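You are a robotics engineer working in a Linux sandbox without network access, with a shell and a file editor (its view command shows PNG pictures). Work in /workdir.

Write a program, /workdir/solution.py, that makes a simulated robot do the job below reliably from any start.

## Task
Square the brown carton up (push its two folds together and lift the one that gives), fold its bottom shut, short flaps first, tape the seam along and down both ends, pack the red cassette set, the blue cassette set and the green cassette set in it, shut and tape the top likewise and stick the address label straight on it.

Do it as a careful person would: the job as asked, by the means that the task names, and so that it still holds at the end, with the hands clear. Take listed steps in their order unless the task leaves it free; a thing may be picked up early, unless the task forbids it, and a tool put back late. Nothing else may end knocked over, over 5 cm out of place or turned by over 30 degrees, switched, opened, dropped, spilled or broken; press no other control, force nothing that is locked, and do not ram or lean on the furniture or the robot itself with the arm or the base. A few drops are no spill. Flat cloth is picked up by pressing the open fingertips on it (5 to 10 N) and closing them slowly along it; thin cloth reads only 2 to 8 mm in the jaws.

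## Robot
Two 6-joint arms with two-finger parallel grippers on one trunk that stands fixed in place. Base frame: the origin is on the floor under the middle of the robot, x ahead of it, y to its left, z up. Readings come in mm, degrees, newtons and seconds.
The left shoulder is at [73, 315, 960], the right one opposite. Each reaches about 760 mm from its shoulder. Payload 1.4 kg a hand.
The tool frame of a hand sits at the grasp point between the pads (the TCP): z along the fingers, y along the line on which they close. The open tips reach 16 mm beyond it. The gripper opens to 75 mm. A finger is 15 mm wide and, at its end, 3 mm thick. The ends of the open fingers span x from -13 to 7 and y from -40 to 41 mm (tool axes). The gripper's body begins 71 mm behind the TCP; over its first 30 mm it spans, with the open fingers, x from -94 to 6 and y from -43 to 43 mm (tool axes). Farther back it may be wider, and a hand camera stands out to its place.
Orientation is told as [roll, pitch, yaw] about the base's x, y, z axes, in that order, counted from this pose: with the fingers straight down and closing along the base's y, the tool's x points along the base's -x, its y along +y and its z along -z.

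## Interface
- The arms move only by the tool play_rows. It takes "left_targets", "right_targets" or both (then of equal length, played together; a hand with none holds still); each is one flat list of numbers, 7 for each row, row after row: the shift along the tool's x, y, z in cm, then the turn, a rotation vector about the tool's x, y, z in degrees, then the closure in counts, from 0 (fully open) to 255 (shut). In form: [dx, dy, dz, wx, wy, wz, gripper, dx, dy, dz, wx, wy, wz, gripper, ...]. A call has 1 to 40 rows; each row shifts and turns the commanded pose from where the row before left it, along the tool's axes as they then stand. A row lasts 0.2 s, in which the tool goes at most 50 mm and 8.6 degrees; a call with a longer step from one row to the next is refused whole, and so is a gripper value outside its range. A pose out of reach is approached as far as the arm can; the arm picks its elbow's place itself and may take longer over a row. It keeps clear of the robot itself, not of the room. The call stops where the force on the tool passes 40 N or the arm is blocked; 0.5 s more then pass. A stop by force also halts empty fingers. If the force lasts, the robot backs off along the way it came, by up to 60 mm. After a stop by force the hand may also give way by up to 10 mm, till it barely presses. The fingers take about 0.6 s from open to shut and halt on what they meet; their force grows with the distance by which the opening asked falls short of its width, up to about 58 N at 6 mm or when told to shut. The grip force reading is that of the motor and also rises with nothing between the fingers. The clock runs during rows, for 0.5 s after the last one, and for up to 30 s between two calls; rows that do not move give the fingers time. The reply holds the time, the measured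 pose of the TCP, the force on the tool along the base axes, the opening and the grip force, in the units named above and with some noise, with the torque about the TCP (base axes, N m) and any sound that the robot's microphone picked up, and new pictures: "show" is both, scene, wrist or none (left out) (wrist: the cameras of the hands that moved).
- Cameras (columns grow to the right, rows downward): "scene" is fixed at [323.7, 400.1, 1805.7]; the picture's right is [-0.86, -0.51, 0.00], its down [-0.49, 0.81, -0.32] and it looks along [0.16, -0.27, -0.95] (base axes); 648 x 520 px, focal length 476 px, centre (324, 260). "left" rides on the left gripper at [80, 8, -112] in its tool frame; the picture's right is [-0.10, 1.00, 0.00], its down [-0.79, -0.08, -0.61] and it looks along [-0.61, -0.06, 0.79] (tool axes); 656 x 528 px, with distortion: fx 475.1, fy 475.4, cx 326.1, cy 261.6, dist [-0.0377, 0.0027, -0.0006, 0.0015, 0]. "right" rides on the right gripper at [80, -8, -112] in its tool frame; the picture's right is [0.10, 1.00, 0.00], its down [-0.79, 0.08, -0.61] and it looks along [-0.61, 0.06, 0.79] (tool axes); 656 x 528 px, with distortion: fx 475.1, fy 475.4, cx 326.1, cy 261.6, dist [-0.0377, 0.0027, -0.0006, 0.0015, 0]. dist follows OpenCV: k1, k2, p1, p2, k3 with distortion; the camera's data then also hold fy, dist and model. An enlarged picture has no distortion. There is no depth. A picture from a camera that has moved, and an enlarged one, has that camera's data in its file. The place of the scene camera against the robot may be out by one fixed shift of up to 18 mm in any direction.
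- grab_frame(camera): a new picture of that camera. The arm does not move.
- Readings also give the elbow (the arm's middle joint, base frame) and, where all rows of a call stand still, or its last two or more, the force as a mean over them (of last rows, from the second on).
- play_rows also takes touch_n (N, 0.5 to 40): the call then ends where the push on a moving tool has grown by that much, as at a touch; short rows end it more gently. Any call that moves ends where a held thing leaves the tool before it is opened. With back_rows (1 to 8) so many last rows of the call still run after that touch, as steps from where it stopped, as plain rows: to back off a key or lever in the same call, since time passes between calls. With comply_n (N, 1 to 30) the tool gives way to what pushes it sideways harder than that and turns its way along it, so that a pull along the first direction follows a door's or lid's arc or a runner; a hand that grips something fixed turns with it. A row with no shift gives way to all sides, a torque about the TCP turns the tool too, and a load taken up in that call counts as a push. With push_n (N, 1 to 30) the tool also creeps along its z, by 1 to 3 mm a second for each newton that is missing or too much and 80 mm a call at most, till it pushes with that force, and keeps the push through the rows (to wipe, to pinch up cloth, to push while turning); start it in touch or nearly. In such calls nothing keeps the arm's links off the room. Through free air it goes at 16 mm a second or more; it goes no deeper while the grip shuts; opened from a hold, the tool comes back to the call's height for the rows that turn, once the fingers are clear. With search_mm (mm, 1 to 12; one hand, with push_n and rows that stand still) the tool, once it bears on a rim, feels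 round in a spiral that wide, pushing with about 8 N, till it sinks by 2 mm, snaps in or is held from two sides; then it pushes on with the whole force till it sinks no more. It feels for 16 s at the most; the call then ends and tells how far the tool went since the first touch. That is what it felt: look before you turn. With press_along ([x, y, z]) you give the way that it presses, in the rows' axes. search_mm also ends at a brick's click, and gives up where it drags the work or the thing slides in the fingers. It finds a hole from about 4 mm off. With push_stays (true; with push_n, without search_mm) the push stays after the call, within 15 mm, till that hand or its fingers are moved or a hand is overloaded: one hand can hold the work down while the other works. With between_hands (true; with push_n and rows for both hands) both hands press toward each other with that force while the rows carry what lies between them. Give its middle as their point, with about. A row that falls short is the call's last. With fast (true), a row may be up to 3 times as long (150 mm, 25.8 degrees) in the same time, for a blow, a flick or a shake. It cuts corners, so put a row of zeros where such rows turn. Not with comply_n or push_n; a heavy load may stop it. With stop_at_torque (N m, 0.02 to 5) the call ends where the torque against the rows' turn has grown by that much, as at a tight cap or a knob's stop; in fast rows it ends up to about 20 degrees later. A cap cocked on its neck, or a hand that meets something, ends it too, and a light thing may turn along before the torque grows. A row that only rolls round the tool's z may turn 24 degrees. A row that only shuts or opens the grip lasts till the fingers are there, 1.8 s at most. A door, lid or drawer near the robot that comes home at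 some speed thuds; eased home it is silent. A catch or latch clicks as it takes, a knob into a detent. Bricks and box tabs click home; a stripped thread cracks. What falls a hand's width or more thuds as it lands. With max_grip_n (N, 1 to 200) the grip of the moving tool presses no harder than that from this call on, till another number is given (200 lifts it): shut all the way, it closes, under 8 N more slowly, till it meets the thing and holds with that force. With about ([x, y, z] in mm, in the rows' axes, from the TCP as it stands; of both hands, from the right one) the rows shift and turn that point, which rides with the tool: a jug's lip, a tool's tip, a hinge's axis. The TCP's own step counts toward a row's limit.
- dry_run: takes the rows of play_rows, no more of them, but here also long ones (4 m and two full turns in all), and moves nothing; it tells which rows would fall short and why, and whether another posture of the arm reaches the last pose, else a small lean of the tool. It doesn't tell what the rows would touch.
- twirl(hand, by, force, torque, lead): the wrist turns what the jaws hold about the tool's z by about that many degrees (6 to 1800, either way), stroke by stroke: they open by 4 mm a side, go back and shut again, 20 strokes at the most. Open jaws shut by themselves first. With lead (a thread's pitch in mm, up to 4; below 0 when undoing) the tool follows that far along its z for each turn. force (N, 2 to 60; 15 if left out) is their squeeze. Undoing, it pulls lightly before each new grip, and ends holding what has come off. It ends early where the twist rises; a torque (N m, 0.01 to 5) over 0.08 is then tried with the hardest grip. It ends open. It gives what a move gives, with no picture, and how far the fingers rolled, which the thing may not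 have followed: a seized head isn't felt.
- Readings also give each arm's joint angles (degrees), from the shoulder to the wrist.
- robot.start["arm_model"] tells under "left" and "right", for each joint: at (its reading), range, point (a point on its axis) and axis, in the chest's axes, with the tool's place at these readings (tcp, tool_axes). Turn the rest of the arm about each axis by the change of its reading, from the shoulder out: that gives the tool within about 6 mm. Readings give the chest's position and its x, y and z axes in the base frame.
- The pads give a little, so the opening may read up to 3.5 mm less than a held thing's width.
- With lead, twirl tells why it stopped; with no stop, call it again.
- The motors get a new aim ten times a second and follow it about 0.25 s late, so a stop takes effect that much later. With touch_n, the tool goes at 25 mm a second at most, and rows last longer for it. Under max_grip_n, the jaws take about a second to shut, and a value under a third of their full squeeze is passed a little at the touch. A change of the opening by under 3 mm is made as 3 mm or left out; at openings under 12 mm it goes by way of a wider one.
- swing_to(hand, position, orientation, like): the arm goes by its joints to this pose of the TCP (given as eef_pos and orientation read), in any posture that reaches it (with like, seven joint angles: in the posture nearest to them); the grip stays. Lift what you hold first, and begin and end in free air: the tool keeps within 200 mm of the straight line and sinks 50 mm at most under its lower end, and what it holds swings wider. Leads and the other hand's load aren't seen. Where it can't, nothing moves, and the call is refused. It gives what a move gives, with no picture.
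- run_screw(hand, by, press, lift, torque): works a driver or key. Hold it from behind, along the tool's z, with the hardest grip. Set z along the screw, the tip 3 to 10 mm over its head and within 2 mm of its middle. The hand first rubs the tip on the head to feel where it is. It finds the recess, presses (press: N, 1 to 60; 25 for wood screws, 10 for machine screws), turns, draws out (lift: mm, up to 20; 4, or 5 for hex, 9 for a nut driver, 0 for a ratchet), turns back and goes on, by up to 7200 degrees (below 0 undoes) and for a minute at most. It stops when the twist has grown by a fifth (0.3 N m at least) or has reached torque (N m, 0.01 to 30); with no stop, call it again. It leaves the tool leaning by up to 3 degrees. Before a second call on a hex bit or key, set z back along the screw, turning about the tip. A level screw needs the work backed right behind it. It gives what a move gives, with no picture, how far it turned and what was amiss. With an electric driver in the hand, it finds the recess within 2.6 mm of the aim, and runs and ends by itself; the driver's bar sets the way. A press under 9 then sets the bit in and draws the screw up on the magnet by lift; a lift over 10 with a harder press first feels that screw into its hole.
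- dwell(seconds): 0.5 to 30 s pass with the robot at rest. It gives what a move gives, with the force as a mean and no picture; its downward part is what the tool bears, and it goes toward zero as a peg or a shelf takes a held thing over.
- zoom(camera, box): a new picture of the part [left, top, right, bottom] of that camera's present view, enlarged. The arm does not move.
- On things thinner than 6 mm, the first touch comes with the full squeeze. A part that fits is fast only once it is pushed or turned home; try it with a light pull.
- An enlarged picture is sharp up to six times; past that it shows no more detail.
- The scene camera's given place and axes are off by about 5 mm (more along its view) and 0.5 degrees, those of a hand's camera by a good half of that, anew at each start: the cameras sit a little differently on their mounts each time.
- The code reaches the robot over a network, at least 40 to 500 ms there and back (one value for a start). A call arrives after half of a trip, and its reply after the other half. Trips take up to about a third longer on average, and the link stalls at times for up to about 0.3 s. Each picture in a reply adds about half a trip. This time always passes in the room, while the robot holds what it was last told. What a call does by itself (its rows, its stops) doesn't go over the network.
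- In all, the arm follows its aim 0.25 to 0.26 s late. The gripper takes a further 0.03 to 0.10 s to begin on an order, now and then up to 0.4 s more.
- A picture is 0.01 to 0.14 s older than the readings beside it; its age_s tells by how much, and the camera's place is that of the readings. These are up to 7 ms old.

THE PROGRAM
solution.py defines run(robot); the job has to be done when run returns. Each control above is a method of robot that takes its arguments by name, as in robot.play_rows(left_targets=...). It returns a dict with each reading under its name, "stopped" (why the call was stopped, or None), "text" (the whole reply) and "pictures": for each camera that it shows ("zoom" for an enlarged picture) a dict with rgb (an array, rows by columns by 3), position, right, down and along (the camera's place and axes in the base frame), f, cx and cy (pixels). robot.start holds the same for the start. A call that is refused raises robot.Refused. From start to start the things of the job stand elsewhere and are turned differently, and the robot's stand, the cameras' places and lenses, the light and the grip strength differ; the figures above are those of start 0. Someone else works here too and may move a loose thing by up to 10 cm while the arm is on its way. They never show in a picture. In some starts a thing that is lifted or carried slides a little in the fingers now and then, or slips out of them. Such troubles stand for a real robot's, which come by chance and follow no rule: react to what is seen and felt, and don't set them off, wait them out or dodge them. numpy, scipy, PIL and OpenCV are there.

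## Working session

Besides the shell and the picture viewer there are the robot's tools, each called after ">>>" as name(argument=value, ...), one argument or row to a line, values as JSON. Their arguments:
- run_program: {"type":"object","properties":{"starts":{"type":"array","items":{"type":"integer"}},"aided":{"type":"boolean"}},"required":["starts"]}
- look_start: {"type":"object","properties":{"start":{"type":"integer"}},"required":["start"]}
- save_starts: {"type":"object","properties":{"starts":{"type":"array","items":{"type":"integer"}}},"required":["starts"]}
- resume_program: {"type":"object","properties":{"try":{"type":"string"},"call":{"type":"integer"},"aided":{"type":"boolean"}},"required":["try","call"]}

Start 0 reads:
time: 0.0
left_eef_pos: [201.6, 519.0, 1019.7]
left_orientation: [0.4, 0.1, 0.3]
left_wrist_force: [0.6, 0.1, -0.1]
left_wrist_torque: [0.04, 0.03, 0.0]
left_opening: 75.0
left_grasp_force: 0.1
left_joint angles: [-49.5, 3.7, 0.0, 91.8, 84.3, 90.4, -49.2]
left_elbow: [84.2, 328.0, 1223.0]
right_eef_pos: [269.4, -43.1, 1006.5]
right_orientation: [0.3, 0.1, 0.3]
right_wrist_force: [-0.9, -0.1, -0.2]
right_wrist_torque: [-0.01, 0.02, 0.0]
right_opening: 75.0
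right_grasp_force: 0.1
right_joint angles: [45.3, 20.2, 0.0, 74.7, 85.0, 89.7, 45.0]
right_elbow: [137.8, -221.0, 1207.9]
chest position: [0.0, -0.0, 960.1]
chest axes: [[1.0, 0.0, 0.0], [0.0, 1.0, 0.0], [0.0, 0.0, 1.0]]
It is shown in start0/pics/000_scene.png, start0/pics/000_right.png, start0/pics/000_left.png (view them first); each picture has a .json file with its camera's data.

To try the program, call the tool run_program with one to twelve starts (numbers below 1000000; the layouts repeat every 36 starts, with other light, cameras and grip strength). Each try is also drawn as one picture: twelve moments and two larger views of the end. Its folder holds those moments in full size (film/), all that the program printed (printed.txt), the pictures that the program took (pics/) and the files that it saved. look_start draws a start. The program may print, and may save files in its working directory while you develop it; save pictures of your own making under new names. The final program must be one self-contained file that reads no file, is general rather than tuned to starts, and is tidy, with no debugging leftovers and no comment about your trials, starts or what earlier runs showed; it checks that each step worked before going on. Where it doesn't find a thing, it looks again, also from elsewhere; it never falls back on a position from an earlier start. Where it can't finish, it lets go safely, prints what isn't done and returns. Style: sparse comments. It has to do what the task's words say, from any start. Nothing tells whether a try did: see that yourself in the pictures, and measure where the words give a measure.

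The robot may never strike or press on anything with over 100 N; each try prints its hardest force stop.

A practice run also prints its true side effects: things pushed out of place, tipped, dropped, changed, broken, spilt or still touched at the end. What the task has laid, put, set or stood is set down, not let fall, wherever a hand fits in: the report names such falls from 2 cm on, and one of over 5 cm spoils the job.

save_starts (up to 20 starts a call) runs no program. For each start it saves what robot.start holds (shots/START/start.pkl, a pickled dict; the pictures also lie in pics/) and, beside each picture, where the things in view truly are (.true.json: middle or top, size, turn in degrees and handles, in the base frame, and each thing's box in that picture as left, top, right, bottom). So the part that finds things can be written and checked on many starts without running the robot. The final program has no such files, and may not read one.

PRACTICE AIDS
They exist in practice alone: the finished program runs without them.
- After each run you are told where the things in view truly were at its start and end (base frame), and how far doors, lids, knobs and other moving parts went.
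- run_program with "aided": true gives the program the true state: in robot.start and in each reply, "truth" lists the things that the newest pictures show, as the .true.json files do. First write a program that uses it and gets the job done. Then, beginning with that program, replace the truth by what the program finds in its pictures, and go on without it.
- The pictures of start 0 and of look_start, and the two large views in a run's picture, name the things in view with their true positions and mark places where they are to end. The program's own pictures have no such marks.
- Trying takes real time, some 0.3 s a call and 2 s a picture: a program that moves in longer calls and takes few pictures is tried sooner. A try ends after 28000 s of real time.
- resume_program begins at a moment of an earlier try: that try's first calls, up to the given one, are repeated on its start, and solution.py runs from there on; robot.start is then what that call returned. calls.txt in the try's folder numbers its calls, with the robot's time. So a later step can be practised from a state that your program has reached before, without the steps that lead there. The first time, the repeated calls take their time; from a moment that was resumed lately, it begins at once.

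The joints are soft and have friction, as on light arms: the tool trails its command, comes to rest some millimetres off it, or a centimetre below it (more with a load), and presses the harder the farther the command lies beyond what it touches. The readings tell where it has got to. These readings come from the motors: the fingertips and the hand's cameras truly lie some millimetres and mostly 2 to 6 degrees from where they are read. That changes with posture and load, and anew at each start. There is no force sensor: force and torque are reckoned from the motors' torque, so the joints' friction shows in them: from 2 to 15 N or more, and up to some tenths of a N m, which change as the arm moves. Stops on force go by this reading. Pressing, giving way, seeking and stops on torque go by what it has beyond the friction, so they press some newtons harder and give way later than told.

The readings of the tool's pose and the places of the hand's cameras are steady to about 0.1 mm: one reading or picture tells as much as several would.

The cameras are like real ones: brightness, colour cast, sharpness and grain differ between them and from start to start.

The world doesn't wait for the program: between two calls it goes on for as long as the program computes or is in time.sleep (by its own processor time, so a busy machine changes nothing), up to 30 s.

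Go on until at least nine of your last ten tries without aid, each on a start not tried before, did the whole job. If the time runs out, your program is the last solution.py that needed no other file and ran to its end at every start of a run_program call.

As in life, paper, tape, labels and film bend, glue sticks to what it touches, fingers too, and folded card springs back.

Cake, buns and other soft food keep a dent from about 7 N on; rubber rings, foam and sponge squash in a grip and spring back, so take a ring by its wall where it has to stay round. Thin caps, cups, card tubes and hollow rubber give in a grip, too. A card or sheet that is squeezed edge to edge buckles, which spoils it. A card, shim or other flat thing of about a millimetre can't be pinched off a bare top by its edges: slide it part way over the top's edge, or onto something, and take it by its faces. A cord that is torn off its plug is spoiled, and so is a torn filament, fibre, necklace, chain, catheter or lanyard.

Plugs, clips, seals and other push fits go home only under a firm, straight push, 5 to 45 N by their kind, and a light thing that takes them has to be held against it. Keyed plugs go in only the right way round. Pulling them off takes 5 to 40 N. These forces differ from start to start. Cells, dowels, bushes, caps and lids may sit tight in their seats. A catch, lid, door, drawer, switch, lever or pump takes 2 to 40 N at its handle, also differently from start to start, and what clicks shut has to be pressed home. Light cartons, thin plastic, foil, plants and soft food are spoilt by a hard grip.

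```bash
cd /workdir; ls -laR . | head -50; cat start0/pics/*.json; nproc; free -g; python3 -V
```

```text
.:
total 16
drwxr-xr-x  4 agent agent 4096 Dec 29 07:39 .
drwxr-xr-x 22 root  root  4096 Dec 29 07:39 ..
drwxr-xr-x  2 agent agent 4096 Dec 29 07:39 pics
drwxr-xr-x  3 agent agent 4096 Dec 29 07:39 start0

./pics:
total 8
drwxr-xr-x 2 agent agent 4096 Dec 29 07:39 .
drwxr-xr-x 4 agent agent 4096 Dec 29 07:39 ..

./start0:
total 12
drwxr-xr-x 3 agent agent 4096 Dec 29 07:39 .
drwxr-xr-x 4 agent agent 4096 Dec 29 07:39 ..
drwxr-xr-x 2 agent agent 4096 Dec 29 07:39 pics

./start0/pics:
total 1284
drwxr-xr-x 2 agent agent   4096 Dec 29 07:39 .
drwxr-xr-x 3 agent agent   4096 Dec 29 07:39 ..
-rw-r--r-- 1 agent agent    276 Jan  1  1970 000_left.json
-rw-r--r-- 1 agent agent 372686 Jan  1  1970 000_left.png
-rw-r--r-- 1 agent agent    273 Jan  1  1970 000_right.json
-rw-r--r-- 1 agent agent 381480 Jan  1  1970 000_right.png
-rw-r--r-- 1 agent agent    197 Jan  1  1970 000_scene.json
-rw-r--r-- 1 agent agent 533730 Jan  1  1970 000_scene.png
{"position": [121.9, 525.7, 1131.4], "right": [0.0923, 0.9957, 0.0069], "down": [0.7897, -0.0774, 0.6086], "along": [0.6065, -0.0507, -0.7935], "f": 475.1, "cx": 326.1, "cy": 261.6, "fy": 475.4, "dist": [-0.0377, 0.0027, -0.0006, 0.0015, 0], "model": "radial", "age_s": 0.033}{"position": [189.7, -52.2, 1117.5], "right": [-0.1027, 0.9947, 0.0068], "down": [0.788, 0.0771, 0.6109], "along": [0.6071, 0.068, -0.7917], "f": 475.1, "cx": 326.1, "cy": 261.6, "fy": 475.4, "dist": [-0.0377, 0.0027, -0.0006, 0.0015, 0], "model": "radial", "age_s": 0.039}{"position": [323.7, 400.1, 1805.7], "right": [-0.8574, -0.5146, 0.0], "down": [-0.4883, 0.8136, -0.3157], "along": [0.1624, -0.2707, -0.9489], "f": 475.5, "cx": 324.0, "cy": 260.0, "age_s": 0.077}2
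               total        used        free      shared  buff/cache   available
Mem:               3           0           3           0           0           3
Swap:              0           0           0
Python 3.13.15
```

View /workdir/start0/pics/000_scene.png

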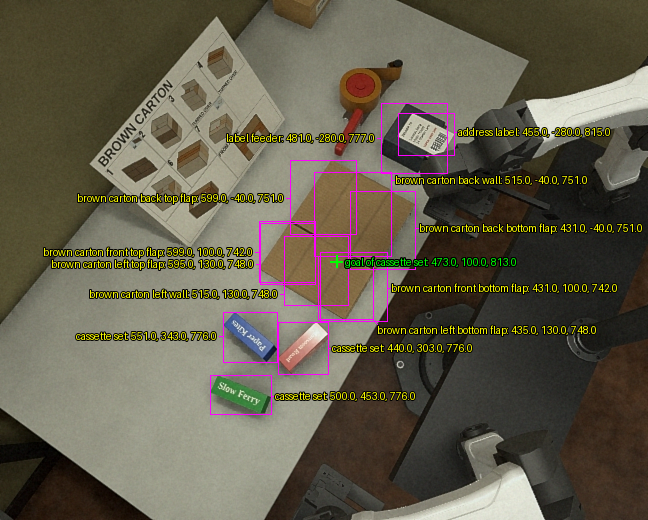

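View /workdir/start0/pics/000_right.png

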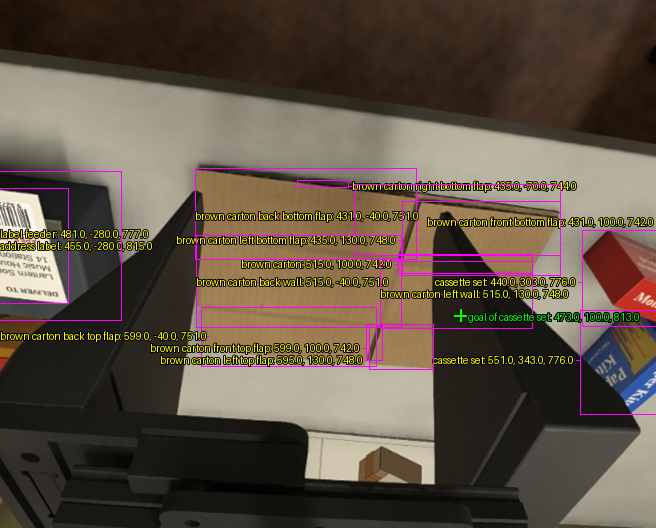

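View /workdir/start0/pics/000_left.png

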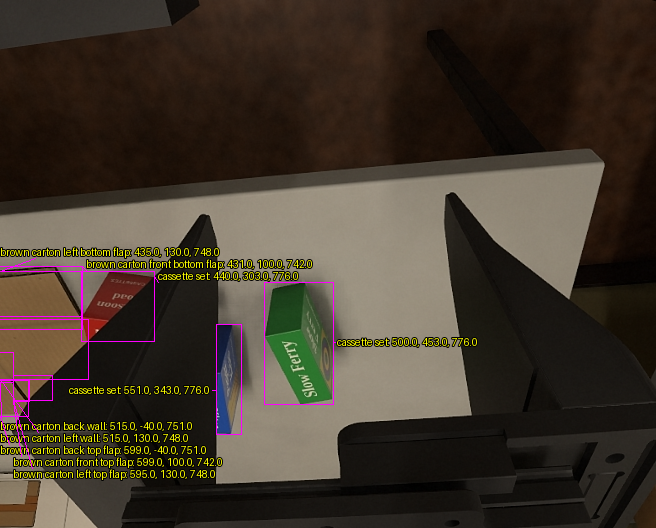

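>>> save_starts(
  starts=[0,1,2,3,4,5,6,7,8,9,10,11,12,13,14,15,16,17,18,19],
)

```text
shots/0: start.pkl, pics/000_scene.true.json, pics/000_right.true.json, pics/000_left.true.json
shots/1: start.pkl, pics/000_scene.true.json, pics/000_right.true.json, pics/000_left.true.json
shots/2: start.pkl, pics/000_scene.true.json, pics/000_right.true.json, pics/000_left.true.json
shots/3: start.pkl, pics/000_scene.true.json, pics/000_right.true.json, pics/000_left.true.json
shots/4: start.pkl, pics/000_scene.true.json, pics/000_right.true.json, pics/000_left.true.json
shots/5: start.pkl, pics/000_scene.true.json, pics/000_right.true.json, pics/000_left.true.json
shots/6: start.pkl, pics/000_scene.true.json, pics/000_right.true.json, pics/000_left.true.json
shots/7: start.pkl, pics/000_scene.true.json, pics/000_right.true.json, pics/000_left.true.json
shots/8: start.pkl, pics/000_scene.true.json, pics/000_right.true.json, pics/000_left.true.json
shots/9: start.pkl, pics/000_scene.true.json, pics/000_right.true.json, pics/000_left.true.json
shots/10: start.pkl, pics/000_scene.true.json, pics/000_right.true.json, pics/000_left.true.json
shots/11: start.pkl, pics/000_scene.true.json, pics/000_right.true.json, pics/000_left.true.json
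shots/12: start.pkl, pics/000_scene.true.json, pics/000_right.true.json, pics/000_left.true.json
shots/13: start.pkl, pics/000_scene.true.json, pics/000_right.true.json, pics/000_left.true.json
shots/14: start.pkl, pics/000_scene.true.json, pics/000_right.true.json, pics/000_left.true.json
shots/15: start.pkl, pics/000_scene.true.json, pics/000_right.true.json, pics/000_left.true.json
shots/16: start.pkl, pics/000_scene.true.json, pics/000_right.true.json, pics/000_left.true.json
shots/17: start.pkl, pics/000_scene.true.json, pics/000_right.true.json, pics/000_left.true.json
shots/18: start.pkl, pics/000_scene.true.json, pics/000_right.true.json, pics/000_left.true.json
shots/19: start.pkl, pics/000_scene.true.json, pics/000_right.true.json, pics/000_left.true.json
```

```bash
cd /workdir; ls shots/0/pics; python3 -c "
import json,pickle
d=json.load(open('shots/0/pics/000_scene.true.json'))
print(type(d))
for t in (d if isinstance(d,list) else d.items()): print(t)
s=pickle.load(open('shots/0/start.pkl','rb'))
for k,v in s.items():
    if k=='pictures': print({c:list(p.keys()) for c,p in v.items()})
    else: print(k,':',v)
"
```

```text
000_left.json
000_left.png
000_left.true.json
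000_right.json
000_right.png
000_right.true.json
000_scene.json
000_scene.png
000_scene.true.json
<class 'dict'>
('time_s', 0.0)
('things', [{'name': 'brown carton', 'centre': [515.0, 100.0, 742.0], 'size': [200.0, 96.0, 4.0], 'yaw': -90.0, 'tilt': 0, 'foot_top_z': [740.0, 743.0]}, {'name': 'cassette set', 'centre': [440.0, 303.0, 776.0], 'size': [112.0, 37.0, 72.0], 'yaw': 75.0, 'tilt': 0, 'foot_top_z': [740.0, 812.0], 'box': [278, 322, 328, 374]}, {'name': 'brown carton inside', 'top': [473.0, 100.0, 813.0], 'size': [188.0, 128.0], 'yaw': -90.0}, {'name': 'cassette set', 'centre': [551.0, 343.0, 776.0], 'size': [112.0, 37.0, 72.0], 'yaw': -7.0, 'tilt': 0, 'foot_top_z': [740.0, 812.0], 'box': [223, 312, 277, 362]}, {'name': 'cassette set', 'centre': [500.0, 453.0, 776.0], 'size': [112.0, 37.0, 72.0], 'yaw': -170.0, 'tilt': 0, 'foot_top_z': [740.0, 812.0], 'box': [210, 375, 271, 414]}, {'name': 'address label', 'centre': [455.0, -280.0, 815.0], 'size': [76.0, 114.0, 0.0], 'yaw': -90.0, 'tilt': 0, 'foot_top_z': [814.0, 816.0], 'box': [398, 113, 454, 155]}, {'name': 'brown carton back bottom flap', 'centre': [431.0, -40.0, 751.0], 'handles': [[404.0, -72.0, 751.0]], 'moves': 'turns', 'axis': [0.0, -1.0, 0.0], 'pivot': [467.0, -40.0, 751.0], 'now': 0.0, 'shut_open': [90.0, 0.0], 'box': [350, 191, 415, 269]}, {'name': 'brown carton right bottom flap', 'centre': [435.0, -70.0, 744.0], 'handles': [[408.0, -48.0, 743.0]], 'moves': 'turns', 'axis': [0.0, 1.0, -0.03], 'pivot': [471.0, -70.0, 744.0], 'now': -0.0, 'shut_open': [90.0, 0.0]}, {'name': 'brown carton front bottom flap', 'centre': [431.0, 100.0, 742.0], 'handles': [[404.0, 132.0, 742.0]], 'moves': 'turns', 'axis': [0.0, 1.0, 0.0], 'pivot': [467.0, 100.0, 742.0], 'now': 0.0, 'shut_open': [90.0, 0.0], 'box': [320, 252, 387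, 321]}, {'name': 'brown carton left bottom flap', 'centre': [435.0, 130.0, 748.0], 'handles': [[408.0, 108.0, 749.0]], 'moves': 'turns', 'axis': [0.0, -1.0, 0.03], 'pivot': [471.0, 130.0, 748.0], 'now': 0.0, 'shut_open': [90.0, 0.0], 'box': [318, 256, 373, 319]}, {'name': 'brown carton back wall', 'centre': [515.0, -40.0, 751.0], 'moves': 'turns', 'axis': [-1.0, 0.0, 0.0], 'pivot': [515.0, -140.0, 749.0], 'now': 178.0, 'shut_open': [90.0, 0.0], 'box': [314, 172, 391, 256]}, {'name': 'brown carton left wall', 'centre': [515.0, 130.0, 748.0], 'moves': 'turns', 'axis': [-1.0, 0.0, 0.0], 'pivot': [515.0, 60.0, 749.0], 'now': 2.0, 'shut_open': [90.0, 0.0], 'box': [284, 236, 348, 305]}, {'name': 'label feeder', 'centre': [481.0, -280.0, 777.0], 'size': [120.0, 118.0, 75.0], 'yaw': -90.0, 'tilt': 0, 'foot_top_z': [740.0, 815.0], 'box': [381, 103, 447, 173]}, {'name': 'brown carton back top flap', 'centre': [599.0, -40.0, 751.0], 'handles': [[626.0, -40.0, 751.0]], 'moves': 'turns', 'axis': [0.0, 1.0, 0.0], 'pivot': [563.0, -40.0, 751.0], 'now': 0.0, 'shut_open': [90.0, 0.0], 'box': [290, 160, 356, 234]}, {'name': 'brown carton front top flap', 'centre': [599.0, 100.0, 742.0], 'handles': [[626.0, 100.0, 742.0]], 'moves': 'turns', 'axis': [0.0, -1.0, 0.0], 'pivot': [563.0, 100.0, 742.0], 'now': 0.0, 'shut_open': [90.0, 0.0], 'box': [259, 221, 315, 282]}, {'name': 'brown carton left top flap', 'centre': [595.0, 130.0, 748.0], 'handles': [[622.0, 130.0, 748.0]], 'moves': 'turns', 'axis': [0.0, 1.0, -0.03], 'pivot': [559.0, 130.0, 748.0], 'now': 0.0, 'shut_open': [90.0, 0.0], 'box': [260, 223, 315, 284]}])
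stopped : None
text : time: 0.0
left_eef_pos: [201.6, 519.0, 1019.7]
left_orientation: [0.4, 0.1, 0.3]
left_wrist_force: [0.6, 0.1, -0.1]
left_wrist_torque: [0.04, 0.03, 0.0]
left_opening: 75.0
left_grasp_force: 0.1
left_joint angles: [-49.5, 3.7, 0.0, 91.8, 84.3, 90.4, -49.2]
left_elbow: [84.2, 328.0, 1223.0]
right_eef_pos: [269.4, -43.1, 1006.5]
right_orientation: [0.3, 0.1, 0.3]
right_wrist_force: [-0.9, -0.1, -0.2]
right_wrist_torque: [-0.01, 0.02, 0.0]
right_opening: 75.0
right_grasp_force: 0.1
right_joint angles: [45.3, 20.2, 0.0, 74.7, 85.0, 89.7, 45.0]
right_elbow: [137.8, -221.0, 1207.9]
chest position: [0.0, -0.0, 960.1]
chest axes: [[1.0, 0.0, 0.0], [0.0, 1.0, 0.0], [0.0, 0.0, 1.0]]
time : 0.0
left_eef_pos : [201.6, 519.0, 1019.7]
left_orientation : [0.4, 0.1, 0.3]
left_wrist_force : [0.6, 0.1, -0.1]
left_wrist_torque : [0.04, 0.03, 0.0]
left_opening : 75.0
left_grasp_force : 0.1
left_joint angles : [-49.5, 3.7, 0.0, 91.8, 84.3, 90.4, -49.2]
left_elbow : [84.2, 328.0, 1223.0]
right_eef_pos : [269.4, -43.1, 1006.5]
right_orientation : [0.3, 0.1, 0.3]
right_wrist_force : [-0.9, -0.1, -0.2]
right_wrist_torque : [-0.01, 0.02, 0.0]
right_opening : 75.0
right_grasp_force : 0.1
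right_joint angles : [45.3, 20.2, 0.0, 74.7, 85.0, 89.7, 45.0]
right_elbow : [137.8, -221.0, 1207.9]
chest position : [0.0, -0.0, 960.1]
chest axes : [[1.0, 0.0, 0.0], [0.0, 1.0, 0.0], [0.0, 0.0, 1.0]]
{'scene': ['position', 'right', 'down', 'along', 'f', 'cx', 'cy', 'age_s', 'rgb'], 'right': ['position', 'right', 'down', 'along', 'f', 'cx', 'cy', 'fy', 'dist', 'model', 'age_s', 'rgb'], 'left': ['position', 'right', 'down', 'along', 'f', 'cx', 'cy', 'fy', 'dist', 'model', 'age_s', 'rgb']}
arm_model : {'left': {'at': [-49.54, 3.69, 0.0, 91.76, 84.35, 90.36, -49.23], 'range': [[-148.0, 173.0], [-88.0, 118.0], [0.0, 0.0], [2.0, 175.0], [-88.0, 88.0], [2.0, 178.0], [-118.0, 118.0]], 'point': [[60.0, 300.0, -40.9], [73.0, 315.2, 0.0], [73.0, 315.2, 0.0], [84.0, 328.1, 263.5], [246.0, 518.0, 299.9], [271.7, 548.3, 226.0], [246.0, 518.5, 190.6]], 'axis': [[0.0, 0.0, -1.0], [-0.7609, 0.6489, 0.0], [0.0, 0.0, 0.0], [-0.7609, 0.6489, 0.0], [-0.7609, 0.6489, 0.0], [0.6489, 0.7609, 0.0034], [0.0025, -0.0067, 1.0]], 'slides': [False, False, False, False, False, False, False], 'tcp': [201.7, 519.1, 59.7], 'tool_axes': [[-1.0, -0.0055, 0.0025], [-0.0055, 1.0, 0.0067], [-0.0025, 0.0067, -1.0]]}, 'right': {'at': [45.31, 20.17, 0.0, 74.67, 84.97, 89.73, 45.01], 'range': [[-148.0, 173.0], [-88.0, 118.0], [0.0, 0.0], [2.0, 175.0], [-88.0, 88.0], [2.0, 178.0], [-118.0, 118.0]], 'point': [[60.0, -300.0, -40.9], [74.0, -285.8, 0.0], [74.0, -285.8, 0.0], [138.1, -221.0, 247.8], [313.3, -43.9, 286.9], [341.3, -15.7, 213.0], [313.5, -43.5, 177.6]], 'axis': [[0.0, 0.0, 1.0], [-0.7109, 0.7033, 0.0], [0.0, 0.0, 0.0], [-0.7109, 0.7033, 0.0], [-0.7109, 0.7033, 0.0], [-0.7033, -0.7109, -0.0032], [-0.0011, 0.0057, -1.0]], 'slides': [False, False, False, False, False, False, False], 'tcp': [269.3, -43.0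, 46.6], 'tool_axes': [[-1.0, -0.0052, 0.0011], [-0.0052, 1.0, 0.0057], [-0.0011, 0.0057, -1.0]]}}
```

>>> save_starts(
  starts=[20,21,22,23,24,25,26,27,28,29,30,31,32,33,34,35],
)

```text
shots/20: start.pkl, pics/000_scene.true.json, pics/000_right.true.json, pics/000_left.true.json
shots/21: start.pkl, pics/000_scene.true.json, pics/000_right.true.json, pics/000_left.true.json
shots/22: start.pkl, pics/000_scene.true.json, pics/000_right.true.json, pics/000_left.true.json
shots/23: start.pkl, pics/000_scene.true.json, pics/000_right.true.json, pics/000_left.true.json
shots/24: start.pkl, pics/000_scene.true.json, pics/000_right.true.json, pics/000_left.true.json
shots/25: start.pkl, pics/000_scene.true.json, pics/000_right.true.json, pics/000_left.true.json
shots/26: start.pkl, pics/000_scene.true.json, pics/000_right.true.json, pics/000_left.true.json
shots/27: start.pkl, pics/000_scene.true.json, pics/000_right.true.json, pics/000_left.true.json
shots/28: start.pkl, pics/000_scene.true.json, pics/000_right.true.json, pics/000_left.true.json
shots/29: start.pkl, pics/000_scene.true.json, pics/000_right.true.json, pics/000_left.true.json
shots/30: start.pkl, pics/000_scene.true.json, pics/000_right.true.json, pics/000_left.true.json
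shots/31: start.pkl, pics/000_scene.true.json, pics/000_right.true.json, pics/000_left.true.json
shots/32: start.pkl, pics/000_scene.true.json, pics/000_right.true.json, pics/000_left.true.json
shots/33: start.pkl, pics/000_scene.true.json, pics/000_right.true.json, pics/000_left.true.json
shots/34: start.pkl, pics/000_scene.true.json, pics/000_right.true.json, pics/000_left.true.json
shots/35: start.pkl, pics/000_scene.true.json, pics/000_right.true.json, pics/000_left.true.json
```

```bash
cd /workdir; cat > tab.py <<'E'
import json,pickle
for s in range(36):
    d=json.load(open(f'shots/{s}/pics/000_scene.true.json'))['things']
    st=pickle.load(open(f'shots/{s}/start.pkl','rb'))
    o=[]
    for t in d:
        n=t['name']
        if n in('brown carton','label feeder'): o.append(f"{n.split()[-1][:4]} {[int(v) for v in t['centre']]} {int(t['yaw'])}"+(f" {t['size']}" if n=='brown carton' else ''))
        elif n=='cassette set': o.append(f"c{[int(v) for v in t['centre'][:2]]}{int(t['yaw'])}")
        elif 'carton' not in n and n!='address label': o.append(f"{n} {t.get('centre')} {t.get('yaw')} {t.get('size')}")
    print(s,' '.join(o))
E
python3 tab.py
python3 -c "
from PIL import Image
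im=Image.new('RGB',(648*3,520*2))
for i,s in enumerate([1,2,3,4,5,6]):
    im.paste(Image.open(f'shots/{s}/pics/000_scene.png'),(648*(i%3),520*(i//3)))
im.save('/tmp/m.png')"
```

```text
0 cart [515, 100, 742] -90 [200.0, 96.0, 4.0] c[440, 303]75 c[551, 343]-7 c[500, 453]-170 feed [481, -280, 777] -90
1 cart [506, -178, 742] -76 [200.0, 96.0, 4.0] c[363, -212]-79 c[665, 12]102 c[513, 108]-135 feed [464, -549, 777] -78
2 cart [332, 62, 742] -83 [200.0, 96.0, 4.0] c[292, 254]-165 c[414, 362]10 c[336, 498]-124
3 cart [409, 80, 742] -81 [200.0, 96.0, 4.0] c[423, 222]-180 c[484, 311]-7 c[551, 417]-30 feed [382, -313, 777] -75
4 cart [406, -96, 742] 17 [200.0, 96.0, 4.0] c[507, 121]-166 c[522, 195]177 c[324, 311]40 feed [394, -421, 777] -102 red tape gun [576.0, -428.0, 769.0] -94.0 [307.0, 125.0, 58.0]
5 cart [437, 33, 742] -3 [200.0, 96.0, 4.0] c[431, 241]172 c[541, 329]86 c[377, 378]-100 feed [387, -207, 777] -101
6 cart [478, 142, 742] -105 [200.0, 96.0, 4.0] c[486, 301]6 c[508, 391]-14 c[370, 483]64 feed [398, -166, 777] -112
7 c[532, 156]-6 c[611, 258]-171 c[463, 408]-111 feed [443, -398, 777] -112
8 cart [465, 146, 742] -150 [200.0, 96.0, 4.0] c[276, 320]-85 c[501, 380]121 c[346, 448]-25
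9 cart [380, 98, 742] -86 [200.0, 96.0, 4.0] c[518, 291]-29 c[512, 481]123 c[387, 351]-68 feed [375, -261, 777] -87
10 cart [515, 100, 742] -90 [200.0, 96.0, 4.0] c[570, 335]9 c[392, 260]41 c[571, 432]152 feed [481, -280, 777] -90
11 cart [497, 55, 742] -79 [200.0, 96.0, 4.0] c[456, 328]-143 c[584, 310]128 c[626, 459]-24 feed [423, -277, 777] -88 red tape gun [638.0, -336.0, 769.0] -103.0 [307.0, 125.0, 58.0]
12 cart [365, -26, 742] -50 [200.0, 96.0, 4.0] c[515, 198]36 c[485, 329]64 c[365, 204]5 feed [315, -378, 777] -99
13 cart [487, 71, 742] -88 [200.0, 96.0, 4.0] c[334, 405]-81 c[346, 212]174 c[508, 344]-116 feed [330, -416, 777] -71
14 cart [506, 40, 742] -93 [200.0, 96.0, 4.0] c[473, 209]176 c[449, 292]26 c[668, 323]89 feed [486, -268, 777] -101
15 cart [415, 150, 742] -90 [200.0, 96.0, 4.0] c[420, 315]2 c[340, 389]-14 c[378, 522]9 feed [381, -230, 777] -90 red tape gun [557.0, -254.0, 769.0] -85.0 [307.0, 125.0, 58.0]
16 cart [400, 91, 742] -59 [200.0, 96.0, 4.0] c[430, 268]174 c[462, 382]-8 c[597, 387]89 feed [408, -316, 777] -61
17 cart [452, 169, 742] -89 [200.0, 96.0, 4.0] c[557, 363]79 c[423, 397]-167 c[551, 512]145 feed [481, -230, 777] -90
18 cart [468, -88, 742] -84 [200.0, 96.0, 4.0] c[522, 87]174 c[561, 179]-25 c[573, 341]-50 feed [447, -413, 777] -75
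19 cart [430, 36, 742] -121 [200.0, 96.0, 4.0] c[380, 225]-14 c[346, 319]178 c[474, 342]-128 feed [396, -350, 777] -95 red tape gun [548.0, -354.0, 769.0] -90.0 [307.0, 125.0, 58.0]
20 cart [442, 92, 742] -95 [200.0, 96.0, 4.0] c[628, 250]-145 c[464, 300]72 c[499, 453]58 feed [415, -291, 777] -98
21 cart [444, 7, 742] -114 [200.0, 96.0, 4.0] c[482, 385]165 c[401, 276]-82 c[508, 199]-7 feed [404, -370, 777] -91
22 c[366, 229]177 c[506, 328]38 c[396, 439]82 feed [381, -330, 777] -90 red tape gun [557.0, -354.0, 769.0] -85.0 [307.0, 125.0, 58.0]
23 cart [453, 59, 742] -101 [200.0, 96.0, 4.0] c[423, 223]14 c[599, 237]95 c[470, 366]-107 feed [424, -307, 777] -90 red tape gun [594.0, -343.0, 769.0] -80.0 [307.0, 125.0, 58.0]
24 cart [349, 130, 742] -71 [200.0, 96.0, 4.0] c[541, 336]108 c[379, 317]-24 c[406, 455]62 feed [387, -274, 777] -92
25 cart [490, 52, 742] -92 [200.0, 96.0, 4.0] c[382, 279]-84 c[552, 309]20 c[572, 446]102 feed [405, -306, 777] -113
26 cart [440, 122, 742] -80 [200.0, 96.0, 4.0] c[503, 311]6 c[369, 325]-115 c[516, 554]154 feed [363, -247, 777] -87 red tape gun [563.0, -283.0, 769.0] -110.0 [307.0, 125.0, 58.0]
27 cart [354, 116, 742] -89 [200.0, 96.0, 4.0] c[425, 267]-2 c[276, 290]156 c[395, 423]-52
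28 cart [326, 65, 742] -73 [200.0, 96.0, 4.0] c[435, 303]23 c[272, 329]89 c[454, 444]-175 feed [311, -335, 777] -76 leaflet [691.0, 40.0, 873.0] -91.0 [420.0, 193.0, 265.0]
29 cart [427, 121, 742] -98 [200.0, 96.0, 4.0] c[362, 287]1 c[529, 328]172 c[355, 428]33 feed [320, -297, 777] -102 red tape gun [533.0, -402.0, 769.0] -64.0 [307.0, 125.0, 58.0]
30 cart [391, 55, 742] -97 [200.0, 96.0, 4.0] c[516, 342]-129 c[327, 272]-54 c[277, 486]-122 feed [304, -271, 777] -93 red tape gun [484.0, -347.0, 769.0] -100.0 [307.0, 125.0, 58.0]
31 cart [427, 40, 742] -93 [200.0, 96.0, 4.0] c[421, 233]174 c[293, 251]122 c[376, 421]-166 feed [304, -279, 777] -112
32 cart [365, 100, 742] -90 [200.0, 96.0, 4.0] c[431, 311]-128 c[246, 271]-126 c[374, 481]114 feed [331, -280, 777] -90 red tape gun [507.0, -304.0, 769.0] -85.0 [307.0, 125.0, 58.0]
33 cart [455, 147, 742] -128 [200.0, 96.0, 4.0] c[263, 234]-149 c[279, 441]160 c[465, 360]47 feed [278, -201, 777] -83 red tape gun [545.0, -329.0, 769.0] -84.0 [307.0, 125.0, 58.0]
34 cart [444, 56, 742] -14 [200.0, 96.0, 4.0] c[444, 229]174 c[340, 294]-6 c[403, 457]-63 feed [382, -265, 777] -63 red tape gun [571.0, -290.0, 769.0] -90.0 [307.0, 125.0, 58.0]
35 cart [371, 56, 742] -90 [200.0, 96.0, 4.0] c[326, 248]-93 c[468, 240]-71 c[369, 408]114 feed [354, -308, 777] -94
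```

View /tmp/m.png

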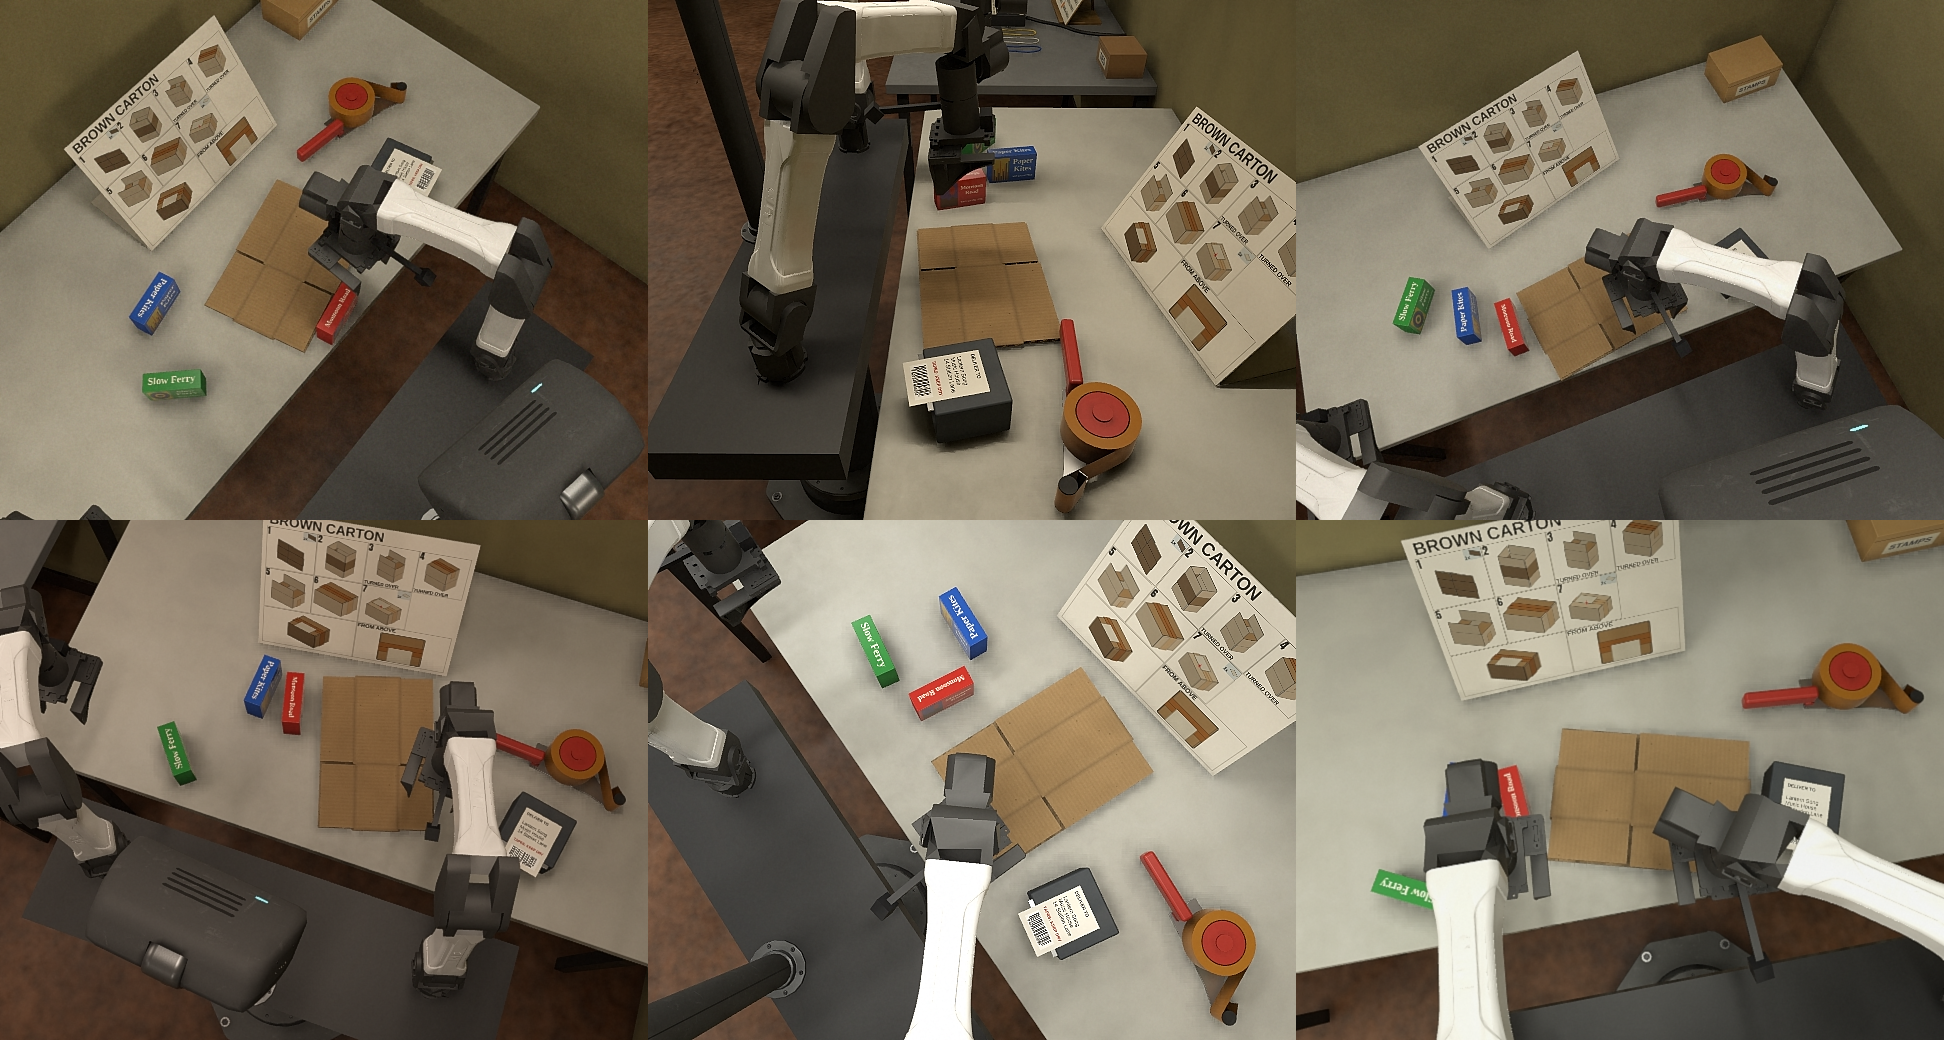

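```bash
cd /workdir; cat > solution.py <<'E'
def run(robot):
    r=robot.zoom(camera='scene',box=[250,0,490,160])
    print(r['text']); print({k:v for k,v in r['pictures']['zoom'].items() if k!='rgb'}, r['pictures']['zoom']['rgb'].shape)
    robot.zoom(camera='scene',box=[255,0,375,90])
    robot.zoom(camera='scene',box=[365,0,485,90])
    robot.zoom(camera='scene',box=[255,70,375,160])
    robot.zoom(camera='scene',box=[345,70,465,160])
    robot.zoom(camera='scene',box=[480,180,640,310])
    robot.zoom(camera='scene',box=[490,260,600,360])
    print(robot.start.get('truth'))
E
```

```text
(no output)
```

>>> run_program(
  starts=[4],
  aided=true,
)

```text
start 4: the program ran to its end; ended at 4 s after 7 calls; force stops 0; side effects: none; picture: runs/003_start4/film.png
truly, at the start (base frame, mm): brown carton middle [406.0, -96.0, 742.0], turned 17.0 degrees; cassette set middle [507.0, 121.0, 776.0], turned -166.0 degrees; brown carton inside top [418.0, -136.0, 813.0], turned 17.0 degrees; cassette set middle [522.0, 195.0, 776.0], turned 177.0 degrees; cassette set middle [324.0, 311.0, 776.0], turned 40.0 degrees; address label middle [369.0, -415.0, 815.0], turned -102.0 degrees; brown carton left bottom flap middle [401.0, -181.0, 748.0], turned to 0.0 degrees (shut 90.0, open 0.0); brown carton left wall middle [377.0, -104.0, 748.0], turned to 2.0 degrees (shut 90.0, open 0.0); brown carton front bottom flap middle [430.0, -176.0, 742.0], turned to 0.0 degrees (shut 90.0, open 0.0); brown carton left top flap middle [354.0, -28.0, 748.0], turned to 0.0 degrees (shut 90.0, open 0.0); brown carton front top flap middle [381.0, -15.0, 742.0], turned to 0.0 degrees (shut 90.0, open 0.0); label feeder middle [394.0, -421.0, 777.0],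 turned -102.0 degrees; brown carton back bottom flap middle [564.0, -135.0, 751.0], turned to 0.0 degrees (shut 90.0, open 0.0); brown carton back wall middle [540.0, -55.0, 751.0], turned to 178.0 degrees (shut 90.0, open 0.0); brown carton back top flap middle [515.0, 26.0, 751.0], turned to 0.0 degrees (shut 90.0, open 0.0); red tape gun middle [576.0, -428.0, 769.0], turned -94.0 degrees
truly, at the end (base frame, mm): brown carton middle [406.0, -96.0, 742.0], turned 17.0 degrees; cassette set middle [507.0, 121.0, 776.0], turned -166.0 degrees; brown carton inside top [418.0, -136.0, 813.0], turned 17.0 degrees; cassette set middle [522.0, 195.0, 776.0], turned 177.0 degrees; cassette set middle [324.0, 311.0, 776.0], turned 40.0 degrees; address label middle [369.0, -415.0, 815.0], turned -102.0 degrees; brown carton left bottom flap middle [401.0, -181.0, 748.0], turned to 0.0 degrees (shut 90.0, open 0.0); brown carton left wall middle [377.0, -104.0, 748.0], turned to 2.0 degrees (shut 90.0, open 0.0); brown carton front bottom flap middle [430.0, -176.0, 742.0], turned to 0.0 degrees (shut 90.0, open 0.0); brown carton left top flap middle [354.0, -28.0, 748.0], turned to 0.0 degrees (shut 90.0, open 0.0); brown carton front top flap middle [381.0, -15.0, 742.0], turned to 0.0 degrees (shut 90.0, open 0.0); label feeder middle [394.0, -421.0, 777.0], turned -102.0 degrees; brown carton back bottom flap middle [564.0, -135.0, 751.0], turned to 0.0 degrees (shut 90.0, open 0.0); brown carton back wall middle [540.0, -55.0, 751.0], turned to 178.0 degrees (shut 90.0, open 0.0); brown carton back top flap middle [515.0, 26.0, 751.0], turned to 0.0 degrees (shut 90.0, open 0.0); red tape gun middle [576.0, -428.0, 769.0], turned -94.0 degrees
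truly, parts that move: brown carton left bottom flap turns from 90 (shut) to 0 (open) degrees: 0 at the start, 0 to 0 on the way, 0 at the end; brown carton left wall turns from 90 (shut) to 0 (open) degrees: 2 at the start, 2 to 2 on the way, 2 at the end; brown carton front bottom flap turns from 90 (shut) to 0 (open) degrees: 0 at the start, 0 to 0 on the way, 0 at the end; brown carton left top flap turns from 90 (shut) to 0 (open) degrees: 0 at the start, 0 to 0 on the way, 0 at the end; brown carton front top flap turns from 90 (shut) to 0 (open) degrees: 0 at the start, 0 to 0 on the way, 0 at the end; brown carton back bottom flap turns from 90 (shut) to 0 (open) degrees: 0 at the start, 0 to 0 on the way, 0 at the end; brown carton back wall turns from 90 (shut) to 0 (open) degrees: 178 at the start, 178 to 178 on the way, 178 at the end; brown carton back top flap turns from 90 (shut) to 0 (open) degrees: 0 at the start, 0 to 0 on the way, 0 at the end
 {'name': 'cassette set', 'centre': [522.0, 195.0, 776.0], 'size': [112.0, 37.0, 72.0], 'yaw': 177.0, 'tilt': 0, 'foot_top_z': [740.0, 812.0]}, {'name': 'cassette set', 'centre': [324.0, 311.0, 776.0], 'size': [112.0, 37.0, 72.0], 'yaw': 40.0, 'tilt': 0, 'foot_top_z': [740.0, 812.0]}, {'name': 'address label', 'centre': [369.0, -415.0, 815.0], 'size': [76.0, 114.0, 0.0], 'yaw': -102.0, 'tilt': 0, 'foot_top_z': [814.0, 816.0]}, {'name': 'brown carton left bottom flap', 'centre': [401.0, -181.0, 748.0], 'handles': [[430.0, -200.0, 749.0]], 'moves': 'turns', 'axis': [0.96, 0.29, 0.03], 'pivot': [390.0, -147.0, 748.0], 'now': 0.0, 'shut_open': [90.0, 0.0]}, {'name': 'brown carton left wall', 'centre': [377.0, -104.0, 748.0], 'moves': 'turns', 'axis': [0.29, -0.96, 0.0], 'pivot': [444.0, -84.0, 749.0], 'now': 2.0, 'shut_open':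 [90.0, 0.0]}, {'name': 'brown carton front bottom flap', 'centre': [430.0, -176.0, 742.0], 'handles': [[408.0, -211.0, 742.0]], 'moves': 'turns', 'axis': [-0.96, -0.29, 0.0], 'pivot': [420.0, -142.0, 742.0], 'now': 0.0, 'shut_open': [90.0, 0.0]}, {'name': 'brown carton left top flap', 'centre': [354.0, -28.0, 748.0], 'handles': [[346.0, -2.0, 748.0]], 'moves': 'turns', 'axis': [-0.96, -0.29, -0.03], 'pivot': [364.0, -62.0, 748.0], 'now': 0.0, 'shut_open': [90.0, 0.0]}, {'name': 'brown carton front top flap', 'centre': [381.0, -15.0, 742.0], 'handles': [[373.0, 11.0, 742.0]], 'moves': 'turns', 'axis': [0.96, 0.29, 0.0], 'pivot': [392.0, -49.0, 742.0], 'now': 0.0, 'shut_open': [90.0, 0.0]}, {'name': 'label feeder', 'centre': [394.0, -421.0, 777.0], 'size': [120.0, 118.0, 75.0], 'yaw': -102.0, 'tilt': 0, 'foot_top_z': [740.0, 815.0]}, {'name': 'brown carton back bottom flap', 'centre': [564.0, -135.0, 751.0], 'handles': [[603.0, -151.0, 751.0]], 'moves': 'turns', 'axis': [0.96, 0.29, 0.0], 'pivot': [554.0, -101.0, 751.0], 'now': 0.0, 'shut_open': [90.0, 0.0]}, {'name': 'brown carton back wall', 'centre': [540.0, -55.0, 751.0], 'moves': 'turns', 'axis': [0.29, -0.96, 0.0], 'pivot': [635.0, -25.0, 749.0], 'now': 178.0, 'shut_open': [90.0, 0.0]}, {'name': 'brown carton back top flap', 'centre': [515.0, 26.0, 751.0], 'handles': [[507.0, 52.0, 751.0]], 'moves': 'turns', 'axis': [-0.96, -0.29, 0.0], 'pivot': [526.0, -9.0, 751.0], 'now': 0.0, 'shut_open': [90.0, 0.0]}, {'name': 'red tape gun', 'centre': [576.0, -428.0, 769.0], 'size': [307.0, 125.0, 58.0], 'yaw': -94.0, 'tilt': 0, 'foot_top_z': [740.0, 798.0], 'handles': [[566.0, -334.0, 769.0]]}]
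```

```bash
cd /workdir; ls runs/003_start4 runs/003_start4/*/; cat runs/003_start4/calls.txt; head -c 900 runs/003_start4/printed.txt
cat > mont.py <<'E'
import sys
from PIL import Image, ImageDraw
def mont(files,cols,out='/tmp/m.png',w=None):
    ims=[Image.open(f).convert('RGB') for f in files]
    if w: ims=[i.resize((w,int(i.height*w/i.width)),Image.LANCZOS) for i in ims]
    W=max(i.width for i in ims);H=max(i.height for i in ims)
    rows=(len(ims)+cols-1)//cols
    m=Image.new('RGB',(W*cols,H*rows))
    for k,i in enumerate(ims):
        ImageDraw.Draw(i).text((3,3),files[k].split('/')[-1],fill=(255,255,0))
        m.paste(i,(W*(k%cols),H*(k//cols)))
    m.save(out)
if __name__=='__main__':
    mont(sys.argv[3:],int(sys.argv[1]),w=int(sys.argv[2]) or None)
E
python3 mont.py 3 0 $(ls runs/003_start4/pics/*zoom*.png | tail -6)
```

```text
runs/003_start4:
calls.txt
film
film.png
pics
printed.txt
solution.py

runs/003_start4/film/:
00_0s.png
01_0s.png
02_0s.png
03_0s.png
04_0s.png
05_0s.png
06_4s.png
07_4s.png
08_4s.png
09_4s.png
10_4s.png
11_4s.png

runs/003_start4/pics/:
000_left.json
000_left.png
000_right.json
000_right.png
000_scene.json
000_scene.png
001_zoom.json
001_zoom.png
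002_zoom.json
002_zoom.png
003_zoom.json
003_zoom.png
004_zoom.json
004_zoom.png
005_zoom.json
005_zoom.png
006_zoom.json
006_zoom.png
007_zoom.json
007_zoom.png
1 0.3 s zoom
2 0.9 s zoom
3 1.5 s zoom
4 2.0 s zoom
5 2.6 s zoom
6 3.2 s zoom
7 3.8 s zoom
2.70 times; it has an f, cx and cy of its own
{'position': array([ -38.3, -127.1, 2157.9]), 'right': array([ 0.323 , -0.9464,  0.    ]), 'down': array([-0.9043, -0.3086, -0.295 ]), 'along': array([ 0.2792,  0.0953, -0.9555]), 'f': 1928.7, 'cx': 199.8, 'cy': 702.0, 'age_s': 0.122} (520, 648, 3)
[{'name': 'brown carton', 'centre': [406.0, -96.0, 742.0], 'size': [200.0, 96.0, 4.0], 'yaw': 17.0, 'tilt': 0, 'foot_top_z': [740.0, 743.0]}, {'name': 'cassette set', 'centre': [507.0, 121.0, 776.0], 'size': [112.0, 37.0, 72.0], 'yaw': -166.0, 'tilt': 0, 'foot_top_z': [740.0, 812.0]}, {'name': 'brown carton inside', 'top': [418.0, -136.0, 813.0], 'size': [188.0, 128.0], 'yaw': 17.0}, {'name': 'cassette set', 'centre': [522.0, 195.0, 776.0], 'size': [112.0, 37.0, 72.0], 'yaw': 177.0, 'tilt': 0, 'foot_top_z': [740.0, 812.0]}, {'name': 'cassette set', 'centre': [324.0, 311.0, 776.0], 'size': [112.0, 3
```

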